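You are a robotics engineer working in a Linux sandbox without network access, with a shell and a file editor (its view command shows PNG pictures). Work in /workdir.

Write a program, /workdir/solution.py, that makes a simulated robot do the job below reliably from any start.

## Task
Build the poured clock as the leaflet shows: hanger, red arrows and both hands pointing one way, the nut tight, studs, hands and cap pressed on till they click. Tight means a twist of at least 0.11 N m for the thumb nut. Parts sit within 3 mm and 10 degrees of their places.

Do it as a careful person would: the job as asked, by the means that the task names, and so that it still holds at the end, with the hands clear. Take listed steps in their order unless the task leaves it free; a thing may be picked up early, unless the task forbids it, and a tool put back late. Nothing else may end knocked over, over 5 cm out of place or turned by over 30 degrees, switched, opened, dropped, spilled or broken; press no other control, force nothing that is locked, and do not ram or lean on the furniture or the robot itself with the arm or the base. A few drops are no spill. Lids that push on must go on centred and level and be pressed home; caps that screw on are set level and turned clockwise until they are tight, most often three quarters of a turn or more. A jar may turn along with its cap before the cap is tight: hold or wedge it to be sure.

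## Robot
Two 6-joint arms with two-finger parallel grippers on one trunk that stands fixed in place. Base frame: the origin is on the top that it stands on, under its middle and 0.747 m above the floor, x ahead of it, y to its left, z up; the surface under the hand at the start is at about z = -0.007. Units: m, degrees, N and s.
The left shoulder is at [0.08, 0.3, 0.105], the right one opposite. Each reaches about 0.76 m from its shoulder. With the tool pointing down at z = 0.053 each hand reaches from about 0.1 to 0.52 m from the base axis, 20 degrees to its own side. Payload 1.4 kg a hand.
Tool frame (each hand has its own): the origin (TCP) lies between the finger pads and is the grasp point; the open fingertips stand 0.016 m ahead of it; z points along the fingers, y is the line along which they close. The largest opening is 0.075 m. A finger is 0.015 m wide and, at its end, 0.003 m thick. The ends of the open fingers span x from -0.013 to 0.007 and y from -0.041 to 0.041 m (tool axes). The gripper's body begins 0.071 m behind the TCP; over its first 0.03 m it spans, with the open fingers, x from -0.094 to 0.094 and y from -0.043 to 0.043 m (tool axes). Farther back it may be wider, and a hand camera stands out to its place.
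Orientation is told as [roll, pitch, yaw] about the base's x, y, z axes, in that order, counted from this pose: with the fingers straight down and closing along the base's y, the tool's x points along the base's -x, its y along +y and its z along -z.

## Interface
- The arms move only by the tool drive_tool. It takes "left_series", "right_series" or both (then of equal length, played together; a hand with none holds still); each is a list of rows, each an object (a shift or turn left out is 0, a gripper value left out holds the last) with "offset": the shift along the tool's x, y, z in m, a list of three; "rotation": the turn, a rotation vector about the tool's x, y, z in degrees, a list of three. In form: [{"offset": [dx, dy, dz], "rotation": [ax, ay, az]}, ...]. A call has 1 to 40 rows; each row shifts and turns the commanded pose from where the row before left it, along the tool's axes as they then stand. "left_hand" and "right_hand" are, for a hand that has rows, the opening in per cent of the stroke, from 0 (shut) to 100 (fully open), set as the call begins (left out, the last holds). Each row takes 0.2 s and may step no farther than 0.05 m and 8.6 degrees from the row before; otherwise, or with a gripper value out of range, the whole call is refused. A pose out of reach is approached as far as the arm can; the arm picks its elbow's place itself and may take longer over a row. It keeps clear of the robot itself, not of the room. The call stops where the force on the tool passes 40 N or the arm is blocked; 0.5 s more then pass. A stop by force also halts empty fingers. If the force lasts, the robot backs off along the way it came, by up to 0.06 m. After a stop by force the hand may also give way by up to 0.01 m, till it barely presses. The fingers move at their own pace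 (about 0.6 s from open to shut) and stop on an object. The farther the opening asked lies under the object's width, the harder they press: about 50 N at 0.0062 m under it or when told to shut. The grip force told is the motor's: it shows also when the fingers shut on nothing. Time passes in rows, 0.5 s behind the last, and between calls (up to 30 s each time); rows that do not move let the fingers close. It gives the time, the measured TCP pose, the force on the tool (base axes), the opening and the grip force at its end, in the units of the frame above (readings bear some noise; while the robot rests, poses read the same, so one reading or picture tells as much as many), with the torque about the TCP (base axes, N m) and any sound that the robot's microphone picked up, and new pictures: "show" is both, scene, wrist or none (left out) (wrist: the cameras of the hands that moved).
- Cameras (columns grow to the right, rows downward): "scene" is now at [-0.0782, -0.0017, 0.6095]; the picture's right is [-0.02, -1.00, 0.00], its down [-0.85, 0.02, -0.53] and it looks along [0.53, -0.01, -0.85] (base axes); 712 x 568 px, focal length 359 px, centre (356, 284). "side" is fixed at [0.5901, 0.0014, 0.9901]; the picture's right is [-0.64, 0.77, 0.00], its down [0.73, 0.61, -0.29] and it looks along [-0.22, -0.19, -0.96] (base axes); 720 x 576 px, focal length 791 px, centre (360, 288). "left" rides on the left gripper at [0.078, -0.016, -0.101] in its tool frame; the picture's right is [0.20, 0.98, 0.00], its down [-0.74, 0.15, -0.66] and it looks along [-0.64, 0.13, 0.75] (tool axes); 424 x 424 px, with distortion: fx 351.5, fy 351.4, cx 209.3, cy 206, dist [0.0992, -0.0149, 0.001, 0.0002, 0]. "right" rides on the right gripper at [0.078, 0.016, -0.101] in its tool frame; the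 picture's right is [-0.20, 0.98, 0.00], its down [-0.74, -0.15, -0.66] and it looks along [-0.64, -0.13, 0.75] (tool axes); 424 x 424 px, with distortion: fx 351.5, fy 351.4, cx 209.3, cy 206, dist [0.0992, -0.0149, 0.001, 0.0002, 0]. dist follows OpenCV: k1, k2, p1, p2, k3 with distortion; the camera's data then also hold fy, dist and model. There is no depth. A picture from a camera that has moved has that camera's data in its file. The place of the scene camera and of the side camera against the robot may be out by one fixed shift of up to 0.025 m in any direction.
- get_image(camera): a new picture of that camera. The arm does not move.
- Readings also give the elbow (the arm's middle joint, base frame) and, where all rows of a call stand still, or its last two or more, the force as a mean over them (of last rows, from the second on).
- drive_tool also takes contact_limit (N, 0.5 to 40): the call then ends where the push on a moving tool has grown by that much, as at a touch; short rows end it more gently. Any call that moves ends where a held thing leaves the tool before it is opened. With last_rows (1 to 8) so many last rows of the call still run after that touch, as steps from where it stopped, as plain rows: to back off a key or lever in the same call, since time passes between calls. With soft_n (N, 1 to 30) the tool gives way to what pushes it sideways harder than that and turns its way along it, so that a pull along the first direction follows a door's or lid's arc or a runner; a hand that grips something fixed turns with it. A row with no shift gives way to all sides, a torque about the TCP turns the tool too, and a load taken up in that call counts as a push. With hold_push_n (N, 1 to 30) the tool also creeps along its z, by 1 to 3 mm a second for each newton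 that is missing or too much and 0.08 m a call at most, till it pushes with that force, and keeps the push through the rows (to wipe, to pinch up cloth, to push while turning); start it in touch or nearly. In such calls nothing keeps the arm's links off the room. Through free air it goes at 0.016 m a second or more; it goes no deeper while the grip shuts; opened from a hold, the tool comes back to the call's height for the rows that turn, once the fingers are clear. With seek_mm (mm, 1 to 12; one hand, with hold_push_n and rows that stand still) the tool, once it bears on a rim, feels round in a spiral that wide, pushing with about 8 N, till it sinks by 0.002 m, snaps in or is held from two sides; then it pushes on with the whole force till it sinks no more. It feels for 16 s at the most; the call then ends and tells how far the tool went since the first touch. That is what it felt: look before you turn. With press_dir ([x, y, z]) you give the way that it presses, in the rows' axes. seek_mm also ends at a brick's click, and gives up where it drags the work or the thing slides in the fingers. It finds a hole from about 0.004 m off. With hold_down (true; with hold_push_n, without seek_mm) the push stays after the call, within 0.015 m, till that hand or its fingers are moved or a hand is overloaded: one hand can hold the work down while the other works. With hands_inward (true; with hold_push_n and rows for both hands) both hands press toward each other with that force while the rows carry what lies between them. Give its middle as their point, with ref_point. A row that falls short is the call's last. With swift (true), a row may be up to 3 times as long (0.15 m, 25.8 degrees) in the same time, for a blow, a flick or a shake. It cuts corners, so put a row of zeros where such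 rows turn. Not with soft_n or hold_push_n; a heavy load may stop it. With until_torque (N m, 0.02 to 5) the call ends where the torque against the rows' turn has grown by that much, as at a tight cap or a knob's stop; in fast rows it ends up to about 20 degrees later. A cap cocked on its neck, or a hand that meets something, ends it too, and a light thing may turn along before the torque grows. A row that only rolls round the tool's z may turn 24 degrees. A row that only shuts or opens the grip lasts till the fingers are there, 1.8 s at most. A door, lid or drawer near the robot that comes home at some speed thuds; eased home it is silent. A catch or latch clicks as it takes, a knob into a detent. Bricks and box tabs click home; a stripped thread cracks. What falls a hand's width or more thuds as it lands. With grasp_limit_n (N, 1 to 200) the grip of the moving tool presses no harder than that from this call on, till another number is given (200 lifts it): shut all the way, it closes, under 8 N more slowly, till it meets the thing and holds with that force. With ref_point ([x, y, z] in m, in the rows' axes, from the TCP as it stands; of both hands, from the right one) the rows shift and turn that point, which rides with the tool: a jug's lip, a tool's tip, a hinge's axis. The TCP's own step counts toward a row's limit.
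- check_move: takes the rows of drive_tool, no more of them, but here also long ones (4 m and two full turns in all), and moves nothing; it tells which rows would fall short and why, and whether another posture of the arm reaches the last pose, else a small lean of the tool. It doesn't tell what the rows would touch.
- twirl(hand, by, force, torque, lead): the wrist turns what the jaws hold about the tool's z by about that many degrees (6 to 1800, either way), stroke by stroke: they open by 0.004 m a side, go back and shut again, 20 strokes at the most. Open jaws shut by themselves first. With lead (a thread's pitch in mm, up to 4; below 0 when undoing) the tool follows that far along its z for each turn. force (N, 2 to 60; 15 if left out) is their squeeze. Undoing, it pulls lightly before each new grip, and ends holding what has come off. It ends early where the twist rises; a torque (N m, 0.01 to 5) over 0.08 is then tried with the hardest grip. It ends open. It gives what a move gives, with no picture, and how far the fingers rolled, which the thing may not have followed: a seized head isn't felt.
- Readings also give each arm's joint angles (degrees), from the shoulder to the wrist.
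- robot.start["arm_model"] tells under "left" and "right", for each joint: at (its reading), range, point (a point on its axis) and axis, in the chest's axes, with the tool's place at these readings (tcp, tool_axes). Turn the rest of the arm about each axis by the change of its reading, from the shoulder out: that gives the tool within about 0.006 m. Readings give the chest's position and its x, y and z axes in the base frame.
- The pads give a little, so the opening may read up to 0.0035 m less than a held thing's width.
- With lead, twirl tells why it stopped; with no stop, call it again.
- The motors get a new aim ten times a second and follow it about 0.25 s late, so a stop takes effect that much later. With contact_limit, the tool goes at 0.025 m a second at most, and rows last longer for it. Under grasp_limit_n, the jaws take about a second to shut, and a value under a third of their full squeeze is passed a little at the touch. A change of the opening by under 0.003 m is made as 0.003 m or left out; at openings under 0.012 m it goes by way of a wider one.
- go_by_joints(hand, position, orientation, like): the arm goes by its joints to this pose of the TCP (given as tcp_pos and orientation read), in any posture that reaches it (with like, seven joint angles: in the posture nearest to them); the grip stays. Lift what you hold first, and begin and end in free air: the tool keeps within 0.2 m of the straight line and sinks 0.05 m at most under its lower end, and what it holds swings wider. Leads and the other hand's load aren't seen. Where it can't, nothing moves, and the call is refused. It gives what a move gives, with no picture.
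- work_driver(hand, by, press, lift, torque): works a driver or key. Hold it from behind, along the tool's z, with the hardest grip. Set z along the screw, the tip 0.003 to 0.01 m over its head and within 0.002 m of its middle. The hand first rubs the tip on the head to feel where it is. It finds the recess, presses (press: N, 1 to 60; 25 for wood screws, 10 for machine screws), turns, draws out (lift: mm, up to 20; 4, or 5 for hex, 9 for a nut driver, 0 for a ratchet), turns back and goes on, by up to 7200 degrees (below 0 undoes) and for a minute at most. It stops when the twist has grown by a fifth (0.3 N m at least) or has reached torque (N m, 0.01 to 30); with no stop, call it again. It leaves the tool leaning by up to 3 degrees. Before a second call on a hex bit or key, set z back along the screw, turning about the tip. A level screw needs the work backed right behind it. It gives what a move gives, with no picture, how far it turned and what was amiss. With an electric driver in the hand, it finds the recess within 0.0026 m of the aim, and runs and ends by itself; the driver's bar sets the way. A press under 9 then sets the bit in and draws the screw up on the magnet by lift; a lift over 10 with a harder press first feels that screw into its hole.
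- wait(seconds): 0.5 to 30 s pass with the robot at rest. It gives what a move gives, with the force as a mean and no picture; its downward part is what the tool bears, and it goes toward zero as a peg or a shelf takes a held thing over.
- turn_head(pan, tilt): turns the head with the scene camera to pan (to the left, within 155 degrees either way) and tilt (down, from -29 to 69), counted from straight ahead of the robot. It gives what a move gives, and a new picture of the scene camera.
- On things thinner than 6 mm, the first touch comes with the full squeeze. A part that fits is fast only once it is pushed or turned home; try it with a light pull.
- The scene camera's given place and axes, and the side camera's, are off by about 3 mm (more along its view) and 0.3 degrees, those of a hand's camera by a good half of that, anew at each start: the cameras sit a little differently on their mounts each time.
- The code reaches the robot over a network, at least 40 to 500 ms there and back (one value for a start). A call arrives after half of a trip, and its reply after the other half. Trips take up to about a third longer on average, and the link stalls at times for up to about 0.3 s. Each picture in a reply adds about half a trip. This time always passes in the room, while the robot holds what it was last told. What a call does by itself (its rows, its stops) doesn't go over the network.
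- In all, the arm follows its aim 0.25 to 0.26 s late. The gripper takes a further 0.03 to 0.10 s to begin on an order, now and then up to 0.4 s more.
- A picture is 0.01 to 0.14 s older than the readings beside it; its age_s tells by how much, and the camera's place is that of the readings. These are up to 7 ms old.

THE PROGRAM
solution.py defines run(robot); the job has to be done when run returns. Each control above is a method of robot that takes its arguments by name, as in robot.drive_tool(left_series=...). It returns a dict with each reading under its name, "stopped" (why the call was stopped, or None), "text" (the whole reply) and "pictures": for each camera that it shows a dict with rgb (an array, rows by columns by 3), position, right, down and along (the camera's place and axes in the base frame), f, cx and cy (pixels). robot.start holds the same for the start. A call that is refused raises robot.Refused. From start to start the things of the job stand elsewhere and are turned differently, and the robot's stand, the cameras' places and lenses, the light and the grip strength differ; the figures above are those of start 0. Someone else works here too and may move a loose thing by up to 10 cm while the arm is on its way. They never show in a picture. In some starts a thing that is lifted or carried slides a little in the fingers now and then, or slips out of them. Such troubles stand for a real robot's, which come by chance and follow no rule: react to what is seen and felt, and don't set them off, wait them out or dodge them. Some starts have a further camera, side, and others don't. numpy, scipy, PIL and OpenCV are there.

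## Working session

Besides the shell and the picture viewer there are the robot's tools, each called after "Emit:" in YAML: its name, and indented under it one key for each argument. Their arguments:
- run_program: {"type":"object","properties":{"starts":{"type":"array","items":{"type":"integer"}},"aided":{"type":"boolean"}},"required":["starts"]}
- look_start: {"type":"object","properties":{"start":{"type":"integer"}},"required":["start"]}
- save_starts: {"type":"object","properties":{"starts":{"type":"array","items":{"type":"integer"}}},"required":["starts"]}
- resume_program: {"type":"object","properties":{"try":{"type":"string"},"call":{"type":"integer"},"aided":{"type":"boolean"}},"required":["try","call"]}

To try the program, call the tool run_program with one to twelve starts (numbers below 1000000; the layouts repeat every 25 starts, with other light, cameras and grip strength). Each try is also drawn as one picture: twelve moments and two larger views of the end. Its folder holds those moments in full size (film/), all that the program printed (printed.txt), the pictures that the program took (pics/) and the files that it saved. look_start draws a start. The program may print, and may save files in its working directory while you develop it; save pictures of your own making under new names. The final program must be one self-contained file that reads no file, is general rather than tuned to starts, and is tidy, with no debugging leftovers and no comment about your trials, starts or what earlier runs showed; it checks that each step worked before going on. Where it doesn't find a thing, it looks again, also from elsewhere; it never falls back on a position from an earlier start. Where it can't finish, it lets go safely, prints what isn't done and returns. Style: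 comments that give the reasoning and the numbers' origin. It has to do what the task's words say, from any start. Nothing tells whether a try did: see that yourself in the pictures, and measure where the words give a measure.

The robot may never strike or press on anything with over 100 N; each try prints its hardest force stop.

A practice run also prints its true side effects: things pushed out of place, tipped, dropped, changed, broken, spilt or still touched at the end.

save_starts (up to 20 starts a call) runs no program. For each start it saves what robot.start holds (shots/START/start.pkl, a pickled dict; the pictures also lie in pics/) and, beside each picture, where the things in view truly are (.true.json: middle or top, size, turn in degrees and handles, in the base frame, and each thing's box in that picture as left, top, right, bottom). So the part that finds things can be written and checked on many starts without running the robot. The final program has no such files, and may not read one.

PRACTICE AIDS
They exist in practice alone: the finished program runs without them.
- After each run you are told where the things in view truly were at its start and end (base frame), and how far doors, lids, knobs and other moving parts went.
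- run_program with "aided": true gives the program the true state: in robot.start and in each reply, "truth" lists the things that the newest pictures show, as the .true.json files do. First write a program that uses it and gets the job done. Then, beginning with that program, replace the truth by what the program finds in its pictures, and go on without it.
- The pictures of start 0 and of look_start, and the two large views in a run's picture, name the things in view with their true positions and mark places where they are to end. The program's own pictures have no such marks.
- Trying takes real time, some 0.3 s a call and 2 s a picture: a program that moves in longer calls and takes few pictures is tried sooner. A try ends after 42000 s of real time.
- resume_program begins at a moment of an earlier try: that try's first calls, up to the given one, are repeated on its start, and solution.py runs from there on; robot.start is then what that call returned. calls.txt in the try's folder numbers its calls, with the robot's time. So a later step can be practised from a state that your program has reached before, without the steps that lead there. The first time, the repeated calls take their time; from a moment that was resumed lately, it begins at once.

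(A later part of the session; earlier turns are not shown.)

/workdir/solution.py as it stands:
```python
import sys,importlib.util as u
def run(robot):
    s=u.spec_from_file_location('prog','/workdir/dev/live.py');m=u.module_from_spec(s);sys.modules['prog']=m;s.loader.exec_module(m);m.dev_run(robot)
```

```bash
cd /workdir; cat src/i_planning.py; cat src/g_motion.py
```

```text
# ------------------------------------------------------------------ choosing grips

# For each part: its width between the pads, and the height on it at which it is held.
HOLDS = {"movement": (56, 10.5), "hanger": (22, -1.2), "rubber washer": (24, -0.3),
         "dial": (5, 2.5), "steel washer": (20, -1), "thumb nut": (22.5, 3), "stud": (12, 11),
         "hour hand": (15, 4.8), "minute hand": (15, 4.8), "cap": (12, 6)}
TURNS = turn(Z, np.arange(0, 360, 10) * DEG)
REGRASP = 4                             # the cost of setting a part down to take it anew
ASKEW = np.sin(11 * DEG)                # pads that slant more don't square a part up
RIM_WAY = 38                            # the fingers come at the dial's rim from this far
RIM_DROP = 9.5                          # and this far over it, to keep the lower one off the table


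def gap_for(name):
    """The opening with which the fingers go round a part."""
    return HOLDS[name][0] + (27 if name == "dial" else 11)


def pinch(height, leans):
    """Tool poses that have a point of the z axis 3.5 mm inside the fingers' lowest corner."""
    point = np.zeros(np.shape(leans) + (6,))
    point[..., X], point[..., Z] = np.clip(1.5 + 3 * np.sin(2 * leans), -0.5, 4), FINGER[0, 0] - 3.5
    tools = leaning(0, leans) @ twist(-point)
    tools[..., Z, 3] += height + 2 * np.cos(leans)
    return tools


def grips(name):
    """Tool poses in a part's axes, and their costs when turned about its axis by TURNS."""
    if name == "dial":
        # It is wider than the stroke, so it is pinched at its rim with the hand on its side.
        skews, sides = grid((-20, 0, 20, 35), (-1, 1)).T
        tools = (shift(-68, 0, 2.5) @ leaning(-skews * sides * DEG, np.pi / 2)
                 @ turn(Z, sides * np.pi / 2))
        return tools, np.outer(((skews - 4) / 25) ** 2, np.ones(len(TURNS)))
    tools = pinch(HOLDS[name][1], np.r_[-40:40:4, 40:66:2] * DEG)
    ways = np.zeros(len(TURNS))
    if name in KNOBS:
        # One that has fallen over is taken and set down with the hand leaning opposite ways.
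        # The fingertips' corners then have to stay within both its side and its end.
        leans = np.outer([-1, 1], np.r_[42:66:3, 70:125:10, 129:151:3, 165]).ravel() * DEG
        over = leaning(0, leans)
        corners = apply(over, np.array([[-4, 0, 16.5], [7, 0, 16.5]]))
        over[:, X, 3] = np.sign(leans) * (5.2 - abs(corners[..., X]).max(1))
        over[:, Z, 3] = np.where(abs(leans) < 95 * DEG, HOLDS[name][1] - 4.5 - corners[..., Z].min(1),
                                 SHAPES[name].corners[:, Z].max() - 1 - corners[..., Z].max(1))
        return np.r_[tools, over], np.repeat([0, 2], [len(tools), len(over)])[:, None] + ways
    if name == "movement":
        ways[np.arange(len(TURNS)) % 9 > 0] = np.inf
    elif name == "hanger":              # by its edges, beside the hole or clear of the movement
        ways[1:] = np.inf
        places = [shift(y=y) @ TURNS[way] for y in (4, 41) for way in (9, 27)]
        return (np.concatenate([place @ tools for place in places]),
                np.repeat([0, 0, 1.5, 1.5], len(tools))[:, None] + ways)
    elif name.endswith("hand"):         # one finger would stand over the blade
        ways = 1.2 * (abs(TURNS[:, 0, 0]) > 0.6)
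    return tools, np.tile(ways, (len(tools), 1))


def rim_tip(angle):
    return shift(-75) @ turn(Y, angle) @ shift(75, 0, RIM_DROP)


def attitudes(name, taking):
    """How a grip may be tipped against a part that lies free, with the costs."""
    if name == "dial":                  # so steep that the gripper's body clears the table
        return [(rim_tip(angle), (2 * angle) ** 4) for angle in DEG * np.arange(13, 36, 3)]
    options, middle = [(np.eye(4), 0)], HOLDS[name][1]
    if taking and middle < 3.5:         # off its pedestal, the fingers can't reach below it
        options.append((shift(z=3.5 - middle), 14 if middle < -0.5 else 6))
    if taking and name in PRESSED + ("thumb nut",):
        # Rolled, the hand reaches farther, but may have to take the part anew.
        options += [(shift(z=middle) @ turn(X, angle * DEG) @ shift(z=-middle),
                     3 + (angle / 12) ** 2 + REGRASP * (abs(angle) > 8))
                    for angle in np.r_[-32:-7:6, 8:33:6]]
    return options


def on_blade(part, tools):
    """Whether an open finger would stand on the blade of a clock hand."""
    if not part.name.endswith("hand"):
        return False
    x, y, z = np.moveaxis(apply(tools, finger_points(gap_for(part.name))[:24]), -1, 0)
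    return ((abs(x) < 8) & (y > 6) & (z < 1.8)).any(-1)


def topples(lying):
    """A knob that is to lie on its side may be let go of on its edge; it settles by itself."""
    return [(inv(lying) @ shift(z=6 + abs(angle) / 10) @ turn(Y, angle * DEG) @ shift(z=-6) @ lying,
             abs(angle) / 12) for angle in range(-24, 25, 12)]


class Station:
    """A place where a part is taken up or set down, turned by any of TURNS. The part has to
    go straight up or down below the height top, and is let go of under the height end;
    the hand makes for the height aim."""

    def __init__(self, parent, local, tips, top=0.0, end=1.2, aim=-2.0, lying=np.eye(4)):
        self.parent, self.local, self.lying = parent, local, lying
        self.top, self.end, self.aim = top, end, aim
        self.tips, self.tip_costs = (np.array(each) for each in zip(*tips))
        self.poses = local @ TURNS @ lying
        # The hand's heading for [way of the grip, turn of the part].
        steps = np.arange(len(TURNS))
        self.heading = (steps[:, None] * (lying[Z, Z] > 0.5) + steps) % len(TURNS)
        self.barred = np.zeros(len(TURNS))          # inf where the part can't lie so
        self.onward = np.zeros(len(TURNS))          # the cost of the rest of its way
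        self.is_seat = False


class Planner(Finder):
    def awkwardness(self, arm, relief, tools, gap, lift, spare=3 * DEG):
        """Cost of working at these tool poses and up to lift over them; inf if impossible."""
        flat = tools.reshape(-1, 4, 4)
        cost = np.full(len(flat), np.inf)
        # Where the camera or the gripper's back would be under the table, nothing else counts.
        backs = apply(flat, np.array([[100, 0, -90], [-93, 0, -71]]))[..., Z].min(1)
        some = np.flatnonzero(backs > self.table.pose[Z, 3])
        joints = arm.joints_at(np.array([flat[some], raised(flat[some], lift)]))
        room = np.minimum(joint_room(joints), np.nan_to_num(joints[..., 2]) - STRAIGHT).min(0)
        fine = room > spare
        if fine.any():
            flat, joints, room = flat[some[fine]], joints[0, fine], room[fine]
            crowding = relief.crowding(arm, flat, gap)
            cost[some[fine]] = (np.where(crowding >= BLOCKED, np.inf, 0.7 * crowding)
                                + 4 * np.exp((STRAIGHT - joints[:, 2]) / (16 * DEG))
                                + 2 * np.exp(-room / (5 * DEG)) + 0.1 * (joints[:, 4:] ** 2).sum(1)
                                + 2 * (1 + flat[:, Z, Z]))
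        return cost.reshape(tools.shape[:-2])

    def station_costs(self, arm, relief, part, station, tools, spare=3 * DEG):
        """Costs of the grips at a station as [grip, heading, tip]."""
        low = (station.end if station.top else 0) + 2.5 * (part is arm.held)
        tools = raised(station.parent.pose @ station.poses[:, None] @ station.tips
                       @ tools[:, None, None], low)
        gap = gap_for(part.name)
        cost = self.awkwardness(arm, relief, tools, gap, station.top + 10 - low, spare)
        if part.name == "dial":
            cost = np.maximum(cost, self.awkwardness(arm, relief, tools @ shift(z=-RIM_WAY),
                                                     gap, 20, spare))
        return cost + station.tip_costs

    def station_of(self, part):
        """Where the part is now."""
        top = 50 if part.name == "dial" else 0 if part.root is part else 7
        on_movement = part.within(self.kit["movement"])[:3, 3]
        if part.name != "movement" and norm(on_movement[:2]) < 6:
            top = SHAFT[-1][1] - on_movement[Z]
        return Station(part, np.eye(4), attitudes(part.name, True), top, 0)

    def free_spots(self, part):
        """Clear places on the table: between the arms, and in easy reach of each."""
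        relief, floor = self.relief(self.arms[0], [part]), self.table.pose[Z, 3]
        room = Relief.CELL * cv2.distanceTransform(np.uint8(relief.heights[0] < floor + 1),
                                                   cv2.DIST_L2, 5)[::5, ::5]
        points = Relief.ORIGIN + 5 * Relief.CELL * np.argwhere(room >= 0)
        room = room.ravel() - norm(part.shape.corners[:, :2], axis=1).max()
        merit, spots = np.where(room > 15, np.minimum(room, 80), -np.inf), []
        for wish in [(280, 0)] * 2 + [(330, 330), (330, -330)] * 2:
            best = np.argmax(merit - 0.25 * norm(points - wish, axis=1))
            spots.append(points[best])
            merit[norm(points - points[best], axis=1) < 110] = -np.inf
        return spots

    def rests(self, part, seat):
        """Where the part can be set down on its way, to be taken with another grip or hand."""
        tips = attitudes(part.name, False)
        if part.name == "dial":
            return [Station(self.table, raised(self.kit["puck"].within(self.table), 35), tips, 0, 3)]
        if part.name == "hanger":       # it can't be taken off the table, and won't lie on a post
            rest = Station(seat.parent, seat.local, tips, seat.top, seat.end, seat.aim)
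            rest.barred[abs(TURNS[:, 0, :2]).max(1) < 0.9] = np.inf
            return [rest]
        if part.name.endswith("washer"):
            return [Station(self.kit["board"], shift(*ON_BOARD[part.name][:2], 18), tips, 7, 3, 0)]
        ways = resting_poses(part)[:1 if tilt_of(part.pose) < 0.7 and part.root.parent is self.table else 2]
        ways = [(ways[0], tips)] + [(lying, topples(lying)) for way in ways[1:]
                                    for lying in (way, way @ turn(Z, np.pi))]
        return [Station(self.table, shift(*spot), tips, lying=lying)
                for spot in self.free_spots(part) for lying, tips in ways]

    def plan(self, part, seats, detour=False):
        """The stations on the part's way with their onward costs, by value iteration, and
        the best first grip as its cost, its arm and its pose in the part's axes."""
        tools, own = grips(part.name)
        reliefs = [self.relief(arm, [part]) for arm in self.arms]

        def costs(station):             # [arm, grip, heading, tip]
            return np.array([self.station_costs(arm, relief, part, station, tools)
                             for arm, relief in zip(self.arms, reliefs)])

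        def carried():                  # [arm, grip, way]
            return own + np.min([(table + station.onward).min(-1)
                                 for station, table in tables.items()], 0)

        here = self.station_of(part)
        poses = TURNS[:, None] @ here.tips @ tools[:, None, None]
        first = costs(here) + np.where(on_blade(part, poses), np.inf, 0)
        tables = {seat: costs(seat).min(-1)[..., seat.heading] for seat in seats}
        if detour or (first + carried()[..., None]).min() > first.min() + REGRASP + 4:
            rests = self.rests(part, seats[0])
            for rest in rests:
                rest.onward[:] = np.inf
                tables[rest] = costs(rest).min(-1)[..., rest.heading]
            for _ in range(3):
                onward = REGRASP + carried()[..., None]
                for rest in rests:
                    rest.onward = rest.barred + (tables[rest] + onward).min((0, 1, 2))
        total = first + carried()[..., None]

        def likeness(pose):
            return np.exp(-(norm(poses[..., :3, :3] - pose[:3, :3], axis=(3, 4)) / 0.4) ** 2)

        for arm, tool in self.failed:
            total[self.arms.index(arm)] += 3 * likeness(inv(part.pose) @ tool)
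        for tries in range(200):        # near the robot, its own check has the last word
            side, grip, way, tip = np.unravel_index(total.argmin(), total.shape)
            arm, pose = self.arms[side], poses[grip, way, tip]
            if total.min() == np.inf or isinstance(part.parent, Arm):
                break
            self.make_way_for(arm)
            around = [shift(*step) for step in circle(12 if tries < 20 else 4, corners=4)] + [shift(z=11)]
            before = shift(z=-RIM_WAY * (part.name == "dial"))
            if arm.allows(arm.joints_at(np.r_[[part.pose @ pose @ before], around @ part.pose @ pose])):
                break
            total[side] += likeness(pose)
            total[side, grip, way, tip] = np.inf
        if total.min() == np.inf and len(tables) == len(seats):
            return self.plan(part, seats, detour=True)
        log("plan", part.name, self.arms[side].name, "lean", round(tilt_of(tools[grip] @ DOWN) / DEG), "way", way, "tip", tip, "cost", total.min().round(1), "pick", first.min().round(1), len(tables), "stations")  #dev
        return list(tables), total.min(), arm, pose

    def choose_place(self, arm, stations):
        """The best station for the held part as it truly sits in the fingers, and the pose
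        in the axes of the station's parent to which it is brought."""
        part = arm.held
        grip, relief = inv(part.within(arm)), self.relief(arm)
        ahead = -grip[:2, 3] if part.name == "dial" else [grip[Y, Y], -grip[X, Y]]
        way = round(np.arctan2(ahead[Y], ahead[X]) / (10 * DEG)) % len(TURNS)
        askew = part.name != "dial" and abs(grip[Z, Y]) > ASKEW
        best = np.inf, None, None
        for station in stations:
            if askew and station.is_seat:
                continue
            heading = station.heading[way]
            cost = station.onward[:, None] + self.station_costs(
                arm, relief, part, station, (TURNS[-way] @ grip)[None], 0.3 * DEG)[0, heading]
            step, tip = np.unravel_index(cost.argmin(), cost.shape)
            if cost.min() < best[0]:
                best = (cost.min(), station,
                        station.poses[heading[step]] @ station.tips[tip] @ TURNS[-way])
        return best[1:]

    def seats(self, part):
        """Where the part belongs; a stud may go into any free hole."""
        z, *heights = SEATS[part.name]
        level = [(turn(Y, 10 * DEG * (part.name == "dial")), 0)]    # as tipped as its hole allows
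        if part.name == "movement":
            seats = [Station(self.kit["holder"], shift(z=z), level, 6.2, *heights)]
        elif part.name == "stud":
            holes = [TURNS[k] @ shift(0, 60, z) for k in (0, 9, 18, 27)]
            taken = [stud.local[:2, 3] for stud in self.studs if stud in self.done]
            seats = [Station(self.kit["dial"], hole, level, 4.6, *heights) for hole in holes
                     if all(norm(hole[:2, 3] - other) > 10 for other in taken)]
        else:
            # Screwing the nut down drags these two clockwise by a few degrees.
            ahead = turn(Z, {"hanger": 0.5, "dial": 2}.get(part.name, 0) * DEG)
            seats = [Station(self.kit["movement"], shift(z=z) @ ahead, level, SHAFT[-1][1] - z, *heights)]
        for seat in seats:
            seat.is_seat = True
            seat.onward[1:] = 0 if part.name in ROUND else np.inf
        return seats
# ------------------------------------------------------------------ moving about

BLOCKED = 100                           # the crowding of a pose that touches something


class Relief:
    """Height maps of the obstacles, grown by three margins: the least for the fingers, the
    least for the rest of the arm, and a comfortable one."""

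    MARGINS = (1.2, 6, 16)
    ORIGIN, CELL, SIZE = np.array([-350, -950]), 2.0, np.array([700, 950])

    def __init__(self, floor):
        self.heights = np.stack([np.full(self.SIZE, floor + margin, np.float32)
                                 for margin in (0.2, 4, 12)])

    def add(self, shape, pose, extra=0.0):
        for planes, corners in shape.solids:
            cells = (apply(pose, corners)[:, :2] - self.ORIGIN) / self.CELL
            planes = np.float32(planes @ inv(pose))
            slope = np.where(abs(planes[:, 2]) < 1e-5, 1e-5, planes[:, 2])
            for heights, margin in zip(self.heights, np.add(self.MARGINS, extra)):
                pad = margin / self.CELL + 2
                low = np.clip(cells.min(0) - pad, 0, self.SIZE).astype(int)
                high = np.clip(cells.max(0) + pad, 0, self.SIZE).astype(int)
                xs, ys = (np.float32(np.arange(low[k], high[k]) * self.CELL + self.ORIGIN[k])
                          for k in (X, Y))
                level = (float(margin) - planes[:, 3] - xs[:, None, None] * planes[:, 0]
                         - ys[:, None] * planes[:, 1]) / slope
                top, bottom = level[..., slope > 0].min(2), level[..., slope < 0].max(2)
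                window = heights[low[0]:high[0], low[1]:high[1]]
                np.maximum(window, top, out=window, where=top > bottom)

    def height(self, points, margin):
        cells = np.clip(np.nan_to_num(points[..., :2] - self.ORIGIN) / self.CELL + 0.5,
                        0, self.SIZE - 1).astype(int)
        return self.heights[margin, cells[..., 0], cells[..., 1]]

    def touches(self, points, margin):
        return (points[..., 2] < self.height(points, margin)).any(-1)

    def crowding(self, arm, tools, opening, load=None):
        """For tool poses: 0 with room to spare, up to 7 with little, or BLOCKED."""
        joints = joints_for(arm.side, tools)
        fingers = finger_points(opening)
        fingers = apply(tools, fingers if load is None else np.r_[fingers, load])
        body = apply(tools, body_points(arm.side, opening))
        rest = np.concatenate([body, arm_points(arm.side, joints)], -2)
        # The robot may refuse to fold its gripper nearer than 62 mm to its upper arm's axis.
        near = apply(inv(link_poses(arm.side, np.nan_to_num(joints))[1]),
                     np.concatenate([body, fingers[..., ::12, :]], -2))
        near[..., Z] -= np.clip(near[..., Z], 0, 264)
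        near = norm(near, axis=-1).min(-1)
        folded = (near < 62) | (joints[..., 2] + joints[..., 3] > 208 * DEG)
        return np.where(self.touches(fingers, 0) | self.touches(rest, 1) | (near < 42), BLOCKED,
                        self.touches(fingers, 1) + 5 * folded + self.touches(rest, 2))


def leaning(yaw, lean):
    """Tool axes with the fingers leaning from straight down toward the direction yaw. With a
    lean above 0 the camera is on the low side."""
    return turn(Z, yaw) @ turn(Y, -np.asarray(lean)) @ DOWN


def raised(pose, height):
    return shift(z=height) @ pose


class Mover(World):
    """Brings the arms from place to place without touching anything."""

    def __init__(self, robot):
        super().__init__(robot)
        self.walls = Relief(-np.inf)
        self.last = None                # the newest picture of a hand camera

    def robot_shape(self, resting=None):
        """The head's pole, both arms' feet and their plates, and an arm resting over its foot."""
        parts = [(circle(96, corners=12), 60), (box(-110, 30, -30, 30), 700)]
        for arm in self.arms:
            y = arm.axis[Y]
            parts += [(box(20, 100, y - 110, y + 110), 20), (circle(96, *arm.axis, 12), 140)]
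            parts += [(circle(120, 45, y, 8), 700), (circle(136, *arm.axis, 16), 200)] * (arm is resting)
        shape = Shape(99)
        for outline, top in parts:
            shape.solid(np.r_[at_height(outline, -20), at_height(outline, top)])
        return shape

    def relief(self, arm=None, without=()):
        relief = Relief(self.table.pose[2, 3])
        for thing, pose in self.placed().items():
            if thing not in without and thing.rests_on(self.table):
                relief.add(thing.shape, pose, 6 * (thing.name == "leaflet"))
        if arm:
            relief.add(self.robot_shape(self.arms[arm.side > 0]), np.eye(4))
            np.maximum(relief.heights, self.walls.heights, out=relief.heights)
        return relief

    def note_walls(self, pictures):
        """The green top stands in a corner, with walls behind the leaflet and to its right."""
        points = [apply(thing.pose, thing.shape.corners) for thing in self.placed()]
        for picture in pictures:
            green = cv2.morphologyEx(np.uint8(picture.layers[0][..., TABLE] > 0.6) & picture.clear,
                                     cv2.MORPH_OPEN, np.ones((7, 7)))
            _, labels, stats, _ = cv2.connectedComponentsWithStats(green)
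            green = (green > 0) & (stats[labels, cv2.CC_STAT_AREA] > 1500)
            points.append(picture.on_level(np.argwhere(green)[::3, ::-1], self.table.pose[2, 3]))
        points = np.concatenate(points)[:, :2]
        sides = ConvexHull(points[norm(points, axis=1) < 1500]).equations
        xs, ys = (np.arange(Relief.SIZE[k]) * Relief.CELL + Relief.ORIGIN[k] for k in (X, Y))
        leaflet = self.kit["leaflet"]
        corner = leaflet.pose[:2, :2].sum(1) if leaflet.parent else np.array([1, -0.5])
        room = np.full(Relief.SIZE, np.inf)
        for nx, ny, offset in sides[sides[:, :2] @ corner > -0.5]:
            room = np.minimum(room, -nx * xs[:, None] - ny * ys - offset)
        room[(abs(xs[:, None] - 110) < 220) & (abs(abs(ys) - ARM_Y) < 70)] = 99     # the parked arms
        self.walls.heights = np.float32([np.where(room < margin, 2000, -np.inf) for margin in (12, 15, 35)])

    def route(self, arm, goal, opening):
        """Joint postures to the goal by the lowest arch that is clear, and whether one is."""
        relief, best = self.relief(arm), None
        load = arm.load
        for arch, wrist in itertools.product((0, 0.12, 0.25, 0.45, 0.7, 1), (0, 1)):
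            share = arch * np.array([0, 1, 1, wrist, wrist, 0])
            knots = [arm.aim, *(end + share * (PARKED - end) for end in (arm.aim, goal)), goal]
            way = np.concatenate([np.linspace(a, b, 80) for a, b in zip(knots, knots[1:])])
            tools = arm.tool_at(way)
            # Rows may be 50 mm and 8.6 degrees long; count the way in a little less than that.
            swing = Rotation.from_matrix(np.swapaxes(tools[:-1, :3, :3], 1, 2) @ tools[1:, :3, :3])
            rows = np.r_[0, np.cumsum(np.maximum(norm(np.diff(tools[:, :3, 3], axis=0), axis=1) / 36,
                                                 swing.magnitude() / (7 * DEG)) + 1e-9)]
            crowding = relief.crowding(arm, tools[1::2], opening, load) @ np.diff(rows)[::2]
            if crowding < 1.2 * BLOCKED and not arm.allows(way[np.searchsorted(
                    rows, np.linspace(min(0.5, rows[-1]), rows[-1], 30))]):
                crowding += 1.2 * BLOCKED
            if best is None or crowding + 0.05 * rows[-1] < best[0]:
                best = crowding + 0.05 * rows[-1], crowding, way, rows
            if crowding < 0.1:
                break
        _, crowding, way, rows = best
        log(f"  route arch {arch} crowding {crowding:.1f} rows {rows[-1]:.1f}") if crowding > 0.1 else 0  #dev
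        steps = np.linspace(0, rows[-1], int(rows[-1]) + 2)[1:]
        way = np.transpose([np.interp(steps, rows, angles) for angles in way.T])
        return way, crowding < 1.2 * BLOCKED

    @staticmethod
    def is_parked(arm):
        return abs(arm.aim - PARKED).max() < 2 * DEG

    def park(self, arm):
        if not self.is_parked(arm):
            arm.drive(self.route(arm, PARKED, arm.opening)[0])

    def make_way_for(self, arm):
        """Only one arm is out over the table at a time."""
        self.park(self.arms[arm.side > 0])

    def travel(self, arm, tool, opening=None):
        self.make_way_for(arm)
        goal = arm.joints_at(tool)
        if joint_room(goal) < -DEG:
            raise Trouble(f"a pose is out of the {arm.name} arm's reach")
        for _ in range(2):
            way, clear = self.route(arm, goal, opening or arm.opening)
            if clear:
                arm.trim = np.zeros(6)
                return arm.drive([*way, goal, goal], opening)
            self.park(arm)
        raise NoWay(f"there is no clear way for the {arm.name} arm")

    def look(self, arm):
        self.last = self.picture(arm)
        return self.observe(self.last)

    def viewpoint(self, arm, point, distance, slant, roll, across):
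        """Cost and pose of the tool that shows the point above the gap between the fingers,
        seen at about that slant from straight above, with the wrist rolled about so far, and
        with the line of sight square to the direction across."""
        sight = (arm.camera.local @ [0, -0.25 * distance, 0.97 * distance, 1])[:3]
        yaws, leans = grid(np.arange(0, 360, 10), np.arange(-25, 56, 8)).T * DEG
        tools = shift(*point) @ leaning(yaws, leans) @ shift(*-sight)
        joints = arm.joints_at(tools)
        fine = joint_room(joints) > 2 * DEG
        if not fine.any():
            return np.inf, None
        tools, joints = tools[fine], joints[fine]
        # The arm may not be calibrated yet, so it must also be clear 20 mm lower down.
        relief = self.relief(arm)
        crowding = relief.crowding(arm, raised(tools, -20), STROKE, arm.load)
        sights = ((tools @ arm.camera.local)[:, :3, 3] - point) / distance
        if distance < 200:              # a small thing must be seen down to its foot
            rays = point + sights[:, None] * np.c_[12:120:3] - [0, 0, 6]
            crowding += 3 * (rays[..., Z] < relief.height(rays, 0)).any(1)
        cost = (np.where(crowding >= BLOCKED, np.inf, 0.3 * crowding) + 0.5 * abs(joints[:, 4])
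                + 2 * abs(leans[fine] + 27 * DEG - slant * DEG) + 0.5 * abs(joints[:, 5] - roll * DEG)
                + 6 * (sights @ across) ** 2)
        return cost.min(), tools[cost.argmin()]

    def view(self, point, distance, slant=35, roll=0.0, arms=None, across=(0, 0, 0)):
        """Looks at a point with the hand camera that gets there best. Gives what it saw."""
        self.last = None
        for farther in (0, 30, 70, 150, 260) if distance < 350 else (0, -50, -100, -160):
            offers = [(*self.viewpoint(arm, point, distance + farther, slant, roll, across), arm)
                      for arm in arms or self.arms]
            # An arm that is out already is sooner there; one that holds a part sees less.
            cost, tool, arm = min(offers, key=lambda offer: offer[0] + 2 * bool(offer[2].held)
                                  + 0.4 * self.is_parked(offer[2]))
            if cost < np.inf:
                with contextlib.suppress(NoWay):
                    self.travel(arm, tool, None if arm.held else STROKE)
                    return self.look(arm)
        return set()
```

```bash
cd /workdir; cat src/e_arm.py; cat dev/build.py; cat dev/hooks.py
```

```text
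# ------------------------------------------------------------------ one arm

# Rough mass (kg) and centre of links 2 to 6, for the torque of their weight.
MASSES = [(1.4, (0, 0, 132)), (1.0, (-30, 0, 122)), (0.45, (-40, 0, 37)), (0.4, (0, 0, 0)),
          (0.7, (5, 0, 75))]
# Under that torque a joint droops by its backlash, which a small torque (N m) takes up, and by
# some give per N m. These were fitted to the hand cameras' pictures of things that stand still.
BACKLASH, TAKE_UP = 0.2 * DEG, np.repeat([0.5, 0.15], 3)
GIVE = DEG * np.repeat([0.045, 0.2], 3)
# How far else a joint may be from its reading: a fixed offset, a share of its droop, two terms
# that vary with its angle, and play, which is new after each move.
JOINT_DOUBT = np.array([DEG * np.repeat([0.8, 2.7], 3), [0.25] * 6, *[[0.2 * DEG] * 6] * 2])
PLAY = DEG * np.array([0.16, 0.08, 0.1, 0.16, 0.15, 0.15])
# Friction leaves each joint this far short of its command, so commands lead by as much. The
# lead builds up over the joint's first travel. Both were measured with small steps.
FRICTION = DEG * np.array([0.18, 0.28, 0.27, 0.20, 0.15, 0.20])
FRICTION_TRAVEL = DEG * np.array([0.17, 0.05, 0.05, 0.07, 0.05, 0.07])
STIFFNESS = 1000 * np.array([80, 80, 80, 10, 10, 10])   # N mm a radian, from pressing on a top
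ROW_GRAIN = doubt(0.1, 0.1, 0.01, 0.01)     # finer parts of a row get lost on the way
MOST_TRIM = doubt(7, 7, 2, 2)           # more than friction explains; it would press with 4 N
PARKED = DEG * np.array([0, -20, 62, 86, 0, 0])     # high over its own foot, out of the head's view
# Sections of a finger: z, far x, inner and outer y from its pad. The near x is always 7.
FINGER = np.array([[14.5, -4, 0, 3], [-13, -28, 0.8, 7.5], [-45, -58, 3, 21], [-72, -84, 8, 27]])


def finger_hulls(opening, margin=0):
    return np.array([[(x, side * (opening / 2 + y), z) for z, far, inner, outer in FINGER
                      for x in (far - margin, 7 + margin) for y in (inner - margin, outer + margin)]
                     for side in (-1, 1)])


def finger_points(opening):
    points = []
    for z in (14.5, 10, 5, -1, -8, -16, -25, -35, -45):
        far, inner, outer = (np.interp(-z, -FINGER[:, 0], FINGER[:, k]) for k in (1, 2, 3))
        ys = np.outer([-1, 1], opening / 2 + np.array([inner, outer])).ravel()
        points.append(at_height(grid(np.linspace(far, 7, 3 if z > 0 else 5), ys), z))
    return np.concatenate(points)


def body_points(side, opening):
    """The gripper behind its fingers: racks that slide out with them, motor and camera."""
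    half = max(43, opening / 2 + 28)
    return np.r_[at_height(grid(np.linspace(-72, 7, 5), (-opening / 2 - 25, opening / 2 + 25)), -60),
                 at_height(grid(np.linspace(-93, 6, 6), np.linspace(-half, half, 5)), -71),
                 at_height(grid([-94], np.linspace(-half, half, 5)), -50),
                 at_height(grid((-93, -44, 6), (-half, half)), -88),
                 np.concatenate([at_height(circle(62, -44, 0, 8), z) for z in (-115, -150, -195)]),
                 np.concatenate([at_height(circle(width, 80, -16 * side, 10), z)
                                 for width, z in ((28, -88), (38, -100), (34, -122))]),
                 at_height(grid((10, 30, 50), (-10, 10)), -95)]


def arm_points(side, joints):
    """Points round the wrist's motors, the forearm and the elbow, in base axes."""
    links = link_poses(side, joints)
    wrist = np.array(list(itertools.product((-105, -35, 35), (-40, 40), (-35, 40, 105))))
    forearm = np.array([*itertools.product((-85, -30), (-30, 30), (-10, 70, 150, 220)),
                        *itertools.product((-30, 30), (-36, 36), (-30, 30))])
    return np.concatenate([apply(links[3], wrist), apply(links[2], forearm)], -2)


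class Arm:
    """Drives one arm by true poses, and is the frame of its tool."""

    def __init__(self, robot, belief, name):
        self.robot, self.belief, self.name = robot, belief, name
        self.side = side = 1 if name == "left" else -1
        self.axis = np.array([LINKS[0][0][X], side * ARM_Y])
        self.terms = belief.add(JOINT_DOUBT.ravel()).reshape(JOINT_DOUBT.shape)
        belief.mean[self.terms[1]] = 1
        self.play = belief.add(PLAY)
        self.foot = belief.add([3, 3, 2])
        mount = shift(78, -16 * side, -101)
        mount[:3, :3] = Rotation.from_matrix(np.transpose([
            [0.203 * side, 0.979, 0], [-0.739, 0.153 * side, -0.656],
            [-0.6426, 0.133 * side, 0.7545]])).as_matrix()
        self.camera = Frame(belief, self, mount @ shift(z=-1.1), doubt(1, 2.1, 0.16, 0.16))
        self.held, self.clicked = None, False
        self.joints = np.zeros(6)
        self.read(robot.start)
        self.restart()

    def restart(self):
        """After a stop, or a call that steers itself, the robot's command is where the arm is."""
        self.command, self.aim = self.reading, self.joints
        self.slack = self.trim = np.zeros(6)

    def read(self, reply):
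        self.reading = shift(*np.multiply(reply[self.name + "_tcp_pos"], 1000))
        self.reading[:3, :3] = Rotation.from_euler(
            "xyz", reply[self.name + "_orientation"], degrees=True).as_matrix() @ DOWN[:3, :3]
        self.opening = 1000 * reply[self.name + "_opening"]
        self.clicked |= any(word in str(reply.get("heard")) for word in ("snap", "click"))
        joints = joints_for(self.side, self.reading)
        kept = np.exp(-abs(joints - self.joints) / (0.6 * DEG) - 0.05)
        self.belief.fade(self.play, kept, PLAY * np.sqrt(1 - kept ** 2))
        self.joints, self.pattern, self.known = joints, self.patterns(joints), {}

    def patterns(self, joints):
        """What the terms of JOINT_DOUBT are multiplied by in a posture."""
        links = link_poses(self.side, joints)
        torque, mass, moment = np.zeros(joints.shape), 0, 0
        for k in range(5, 0, -1):
            mass += MASSES[k - 1][0]
            moment = moment + MASSES[k - 1][0] * (links[k] @ [*MASSES[k - 1][1], 1])[..., :3]
            lever = (moment - mass * links[k][..., :3, 3]) / 1000
            torque[..., k] = (np.cross(lever, [0, 0, -9.81]) * links[k][..., :3, LINKS[k][1]]).sum(-1)
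        swing = joints - DEG * np.array([0, 20, 90, 60, 0, 0])      # from a usual posture
        droop = BACKLASH * np.tanh(torque / TAKE_UP) + GIVE * torque
        return np.stack([np.ones(joints.shape), droop, np.sin(swing), 1 - np.cos(swing)], -2)

    @property
    def true_joints(self):
        mean = self.belief.mean
        return self.joints + (self.pattern * mean[self.terms]).sum(0) + mean[self.play]

    def state(self):
        mean, joints = self.belief.mean, self.true_joints
        key = len(mean), *joints, *mean[self.foot]
            links = shift(*mean[self.foot]) @ link_poses(self.side, joints)
            axes = np.array([link[:3, axis] for link, (_, axis) in zip(links, LINKS)])
            screws = np.c_[np.cross(links[:6, :3, 3], axes), axes].T
            slopes = np.zeros((6, len(mean)))
            slopes[:, self.terms] = screws[:, None] * self.pattern
            slopes[:, self.play] = screws
            slopes[:3, self.foot] = np.eye(3)
            self.known = {key: (links[6], slopes)}
        return tuple(part.copy() for part in self.known[key])

    @property
    def pose(self):
        return self.state()[0]

    @property
    def shape(self):
        left, right = finger_hulls(self.opening, 0.4)
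        return Shape(99).solid(left).solid(right)

    @property
    def load(self):
        """The corners of the held part in tool axes."""
        return apply(self.held.within(self), self.held.shape.corners) if self.held else None

    def joints_at(self, tool):
        """The joint readings at which the tool truly has this pose."""
        true = joints = joints_for(self.side, shift(*-self.belief.mean[self.foot]) @ tool)
        for _ in range(2):
            joints = true - (self.patterns(joints) * self.belief.mean[self.terms]).sum(-2)
        return joints

    def tool_at(self, joints):
        joints = joints + (self.patterns(joints) * self.belief.mean[self.terms]).sum(-2)
        return shift(*self.belief.mean[self.foot]) @ link_poses(self.side, joints)[6]

    @staticmethod
    def row(step):
        return {"offset": (step[:3] / 1000).tolist(), "rotation": (step[3:] / DEG).tolist()}

    def allows(self, postures):
        """Whether the robot, which keeps clear of itself, lets the arm take these postures."""
        postures = postures[np.isfinite(postures).all(1)]
        tools = link_poses(self.side, postures)[6]
        if (apply(tools, np.array([[0, 0, 0], -TCP]))[..., X] > 260).all():
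            return True
        lead = np.linspace([self.aim, PARKED], [PARKED, postures[0]], 3, False, axis=1)
        tools = [self.command, *link_poses(self.side, lead.reshape(6, 6))[6], *tools]
        rows = [self.row(untwist(inv(a) @ b)) for a, b in zip(tools, tools[1:])]
        try:
            text = self.robot.check_move(**{self.name + "_series": rows})["text"]
        except self.robot.Refused:
            return False
        short = re.search(r"short: rows? [\d, to]*?(\d+) \(", text)
        log("   check", text[:90]) if "every" not in text else 0  #dev
        return not short or int(short[1]) <= 6

    def drive(self, postures, opening=None, **options):
        """Moves through the joint readings, one to a row. The robot's command carries over
        from call to call, so it is kept here too."""
        if not np.isfinite(postures).all():
            raise Trouble(f"a pose is out of the {self.name} arm's reach")
        if opening is not None:
            options[self.name + "_hand"] = float(np.clip(100 * opening / STROKE, 0, 100))
        tools = link_poses(self.side, np.array([self.aim, *postures]))[6]
        postures = np.concatenate([
            np.linspace(start, end, 1 + len(between(*ends, 42, 7.8 * DEG)))[1:]
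            for start, end, *ends in zip([self.aim, *postures], postures, tools, tools[1:])])
        for first in range(0, len(postures), 40):
            rows, before = [], (self.aim, self.command)
            for aim in np.clip(postures[first:first + 40], *RANGES):
                self.slack = np.clip(self.slack + (aim - self.aim) / FRICTION_TRAVEL, -1, 1)
                command = link_poses(self.side, np.clip(aim + FRICTION * self.slack, *RANGES))[6]
                step = ROW_GRAIN * np.round(untwist(inv(self.command) @ command) / ROW_GRAIN)
                self.aim, self.command = aim, self.command @ twist(step)
                rows.append(self.row(step))
            try:
                reply = self.robot.drive_tool(**{self.name + "_series": rows}, **options)
            except self.robot.Refused as refusal:
                self.aim, self.command = before
                raise Trouble(f"the robot refused a move: {refusal}") from refusal
            self.read(reply)
            log_move(self, len(rows), options, reply)  #dev
            if why := reply["stopped"] or ", ".join(key for key in reply if "out of reach" in key):
                self.restart()
                raise Stopped(f"the {self.name} arm stopped: {why}")

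    def follow(self, poses, free=True, **options):
        """Moves through true poses. If the tool is free, what it is off its aim is partly sag
        and partly chance, and most of it is trimmed away; else it is a push, and is not."""
        if free:
            error = untwist(inv(self.pose) @ self.tool_at(self.aim))
            self.trim = np.clip(0.7 * self.trim + 0.3 * error, -MOST_TRIM, MOST_TRIM)
        self.drive(self.joints_at(np.array([*poses, poses[-1]]) @ twist(self.trim)), **options)

    def push(self, point, forces, turns=(0, 0, 0), start=None):
        """Pushes with these forces, one to a row, at a point that touches something, while the
        tool turns about it by these rotation vectors (all in base axes). The joints are springs,
        so each one's aim leads by its share of the torque."""
        turns = twist(np.pad(np.broadcast_to(turns, np.shape(forces)), [(0, 0), (3, 0)]))
        tools = shift(*point) @ turns @ shift(*-point) @ self.tool_at(self.joints if start is None else start)
        links = link_poses(self.side, joints_for(self.side, tools))
        torques = [(np.cross(point - link[:, :3, 3], forces) * link[:, :3, axis]).sum(1)
                   for link, (_, axis) in zip(links, LINKS)]
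        self.drive(self.joints_at(tools) + np.transpose(torques) / STIFFNESS)

    def move(self, goal, step=12.0, **options):
        self.follow(between(self.pose, goal, step), **options)

    def set_opening(self, opening, **options):
        self.slack = np.zeros(6)        # else the hand would creep on meanwhile
        self.drive([self.aim] * 3, opening, **options)


def between(start, end, step=20.0, turn_step=7 * DEG):
    """Poses along the straight way from one pose to another, without the first."""
    way = end[:3, 3] - start[:3, 3]
    swing = untwist(inv(start) @ end) * [0, 0, 0, 1, 1, 1]
    count = int(np.ceil(max(norm(way) / step, norm(swing) / turn_step, 1e-9)))
    return np.array([shift(*way * k / count) @ start @ twist(swing * k / count)
                     for k in range(1, count + 1)])
"""python dev/build.py [final] [main file]  ->  solution.py ; always writes dev/prog.py (importable dev build)"""
import glob,sys,re
src='\n\n'.join(open(f).read() for f in sorted(glob.glob('/workdir/src/*.py')))
open('/workdir/dev/prog.py','w').write(src+'\n\n'+open('/workdir/dev/hooks.py').read())
if 'final' in sys.argv:
    open('/workdir/solution.py','w').write(''.join(l for l in src.splitlines(True) if not l.rstrip().endswith('#dev')))
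elif len(sys.argv)>1:
    extra=open('/workdir/dev/'+sys.argv[1]).read() if sys.argv[1].endswith('.py') else ''
    open('/workdir/dev/live.py','w').write(open('/workdir/dev/prog.py').read()+'\n'+extra)
    open('/workdir/solution.py','w').write("import sys,importlib.util as u\ndef run(robot):\n    s=u.spec_from_file_location('prog','/workdir/dev/live.py');m=u.module_from_spec(s);sys.modules['prog']=m;s.loader.exec_module(m);m.dev_run(robot)\n")
# ---- dev hooks
import pickle,os,time,json,traceback,sys
np.set_printoptions(suppress=True,linewidth=200,precision=2)
cv2.setNumThreads(1)
class DEV: out=None;save=False;npic=0;last=None;ov=None;truth={};robot=None;line='';patience=2;F=12;until=None;t0=time.time()
def log(*a):
    flush_picture()
    if DEV.out: print(*a,file=DEV.out,flush=True)
def flush_picture():
    if DEV.line and DEV.out: print(f'   p{DEV.npic}:'+DEV.line,file=DEV.out,flush=True)
    if DEV.line and DEV.save and DEV.ov is not None: cv2.imwrite(f'ov/{DEV.npic:03d}.jpg',DEV.ov,[cv2.IMWRITE_JPEG_QUALITY,88])
    DEV.line=''
def log_picture(world,picture):
    if picture is DEV.last: return
    flush_picture();DEV.last=picture;DEV.npic+=1;DEV.line=' '
    DEV.ov=cv2.resize(picture.rgb[...,::-1],None,fx=2,fy=2,interpolation=cv2.INTER_CUBIC)
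    if DEV.save:
        os.makedirs('ov',exist_ok=True);arm=[a for a in world.arms if a.camera is picture.camera]
        pickle.dump((world,arm[0] if arm else None,DEV.robot.data[id(picture.rgb)]),open(f'ov/{DEV.npic:03d}.pkl','wb'))
def log_fit(picture,outline,share,colour,merit,mean,cov):
    t=outline.thing;d=t.belief.mean-mean;s=np.sqrt(np.diag(cov))+1e-9;m=np.sqrt(abs((d/s)@np.linalg.solve(cov/np.outer(s,s)+1e-9*np.eye(len(d)),d/s)))
    DEV.line+=f" {t.name[:4]}{'' if merit else '!'}({len(outline.edges)} {share:.2f} {colour:.1f} m{m:.1f})"
    if DEV.ov is not None and picture is DEV.last:
        for u in outline.trace(t.within(picture.camera))[0]:
            if abs(u).max()<2000: cv2.circle(DEV.ov,tuple(np.round(((u+.5)*2-.5)*16).astype(int)),13,(0,255,0) if merit else (255,0,255),-1,cv2.LINE_AA,4)
def extras(r): return {k:v for k,v in r.items() if not k.startswith(('left_','right_','chest','head','left j','right j')) and k not in('stopped','text','time','truth','pictures')}
def log_move(arm,n,options,r):
    if DEV.save:
        with open('moves.pkl','ab') as f: pickle.dump(dict(n=DEV.robot.n,rows=n,side=arm.side,aim=arm.aim,slack=arm.slack,cmd=joints_for(arm.side,arm.command),q=arm.joints,F=r[arm.name+'_ft_force'],T=r[arm.name+'_wrist_torque'],trim=arm.trim,t=r['time'],stopped=r['stopped']),f)
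    o={k:v for k,v in options.items() if k!='show'}
    log(f"  c{DEV.robot.n} {arm.name[0]} {n}r at",arm.pose[:3,3].round(1),'lag',(arm.command[:3,3]-arm.reading[:3,3]).round(1),'F',np.array(r[arm.name+'_ft_force']).round(0),f'op {arm.opening:.1f}',o or '',r['stopped'] or '',extras(r) or '')
class Proxy:
    def __init__(s,r): s.r=r;s.start=r.start;s.Refused=r.Refused;s.n=0;s.data={};s.note(r.start)
    def __reduce__(s): return (the_robot,())
    def note(s,r):
        for p in (r.get('pictures') or {}).values(): s.data[id(p['rgb'])]=p
        while len(s.data)>12: s.data.pop(next(iter(s.data)))
        if r.get('truth'): DEV.truth=r['truth']
    def __getattr__(s,k):
        f=getattr(s.r,k)
        def g(**a):
            s.n+=1;r=f(**a);s.note(r);return r
        return g
def the_robot(): return DEV.robot
def log_truth(*things):
    for t in things:
        c=[o for o in DEV.truth if o['name'].endswith(t.name)]
        if c:
            p=apply(t.pose,(t.shape.corners.min(0)+t.shape.corners.max(0))[None]/2)[0];o=min(c,key=lambda o:norm(np.array(o['centre'])*1e3-p))
            log('   TRUE',t.name,np.array(o['centre'])*1e3,'z',np.array(o['foot_top_z'])*1e3,'yaw',o['yaw'],'tilt',o.get('tilt'),'| est',p.round(1),f'yaw {yaw_of(t.pose)/DEG:.1f} tilt {tilt_of(t.pose)/DEG:.1f}')
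def checkpoint(job,tag):
    log(f'== {tag} call {DEV.robot.n} real {time.time()-DEV.t0:.0f}s cpu {time.process_time():.0f}s')
    os.makedirs('ck',exist_ok=True);pickle.dump((job,DEV.npic),open(f'ck/{DEV.robot.n}.pkl','wb'))
def upgrade(job):
    for t in job.things: t.shape=SHAPES[t.name]
    job.__dict__.setdefault('failed',[])
    for o in [job]+job.arms: o.robot=DEV.robot
    if not hasattr(job,'walls'): job.walls=Relief(-np.inf);job.walls.heights[:,job.beyond_walls]=2000
    return job
Relief.__getstate__=lambda s:np.packbits(s.heights>1000)
Relief.__setstate__=lambda s,b:setattr(s,'heights',np.float32(np.where(np.unpackbits(b).reshape(3,*Relief.SIZE),2000,-np.inf)))
def dev_run(robot):
    DEV.robot=Proxy(robot);DEV.out=open('log.txt','w');DEV.save=True;job=None
    if robot.start.get('time',1)>0.5:
        import types;sys.modules['ck']=types.SimpleNamespace(NoRobot=type('N',(),{}))
        tr,n=open('/workdir/dev/resume.txt').read().split();DEV.robot.n=int(n);job,DEV.npic=pickle.load(open(f'/workdir/runs/{tr}/ck/{n}.pkl','rb'))
        upgrade(job)
    try: main(DEV.robot,job)
    except Exception: log(traceback.format_exc());print("CRASH",traceback.format_exc()[-100:])
    log('end',DEV.robot.n,'calls',DEV.npic,'pictures',f'real {time.time()-DEV.t0:.0f}s cpu {time.process_time():.0f}s')
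def main(robot,job):
    (job or Job(robot)).build()
Job.__getstate__=lambda s:{**s.__dict__,'last':None}
Thing.__getstate__=lambda s:{**s.__dict__,'shape':None}
```

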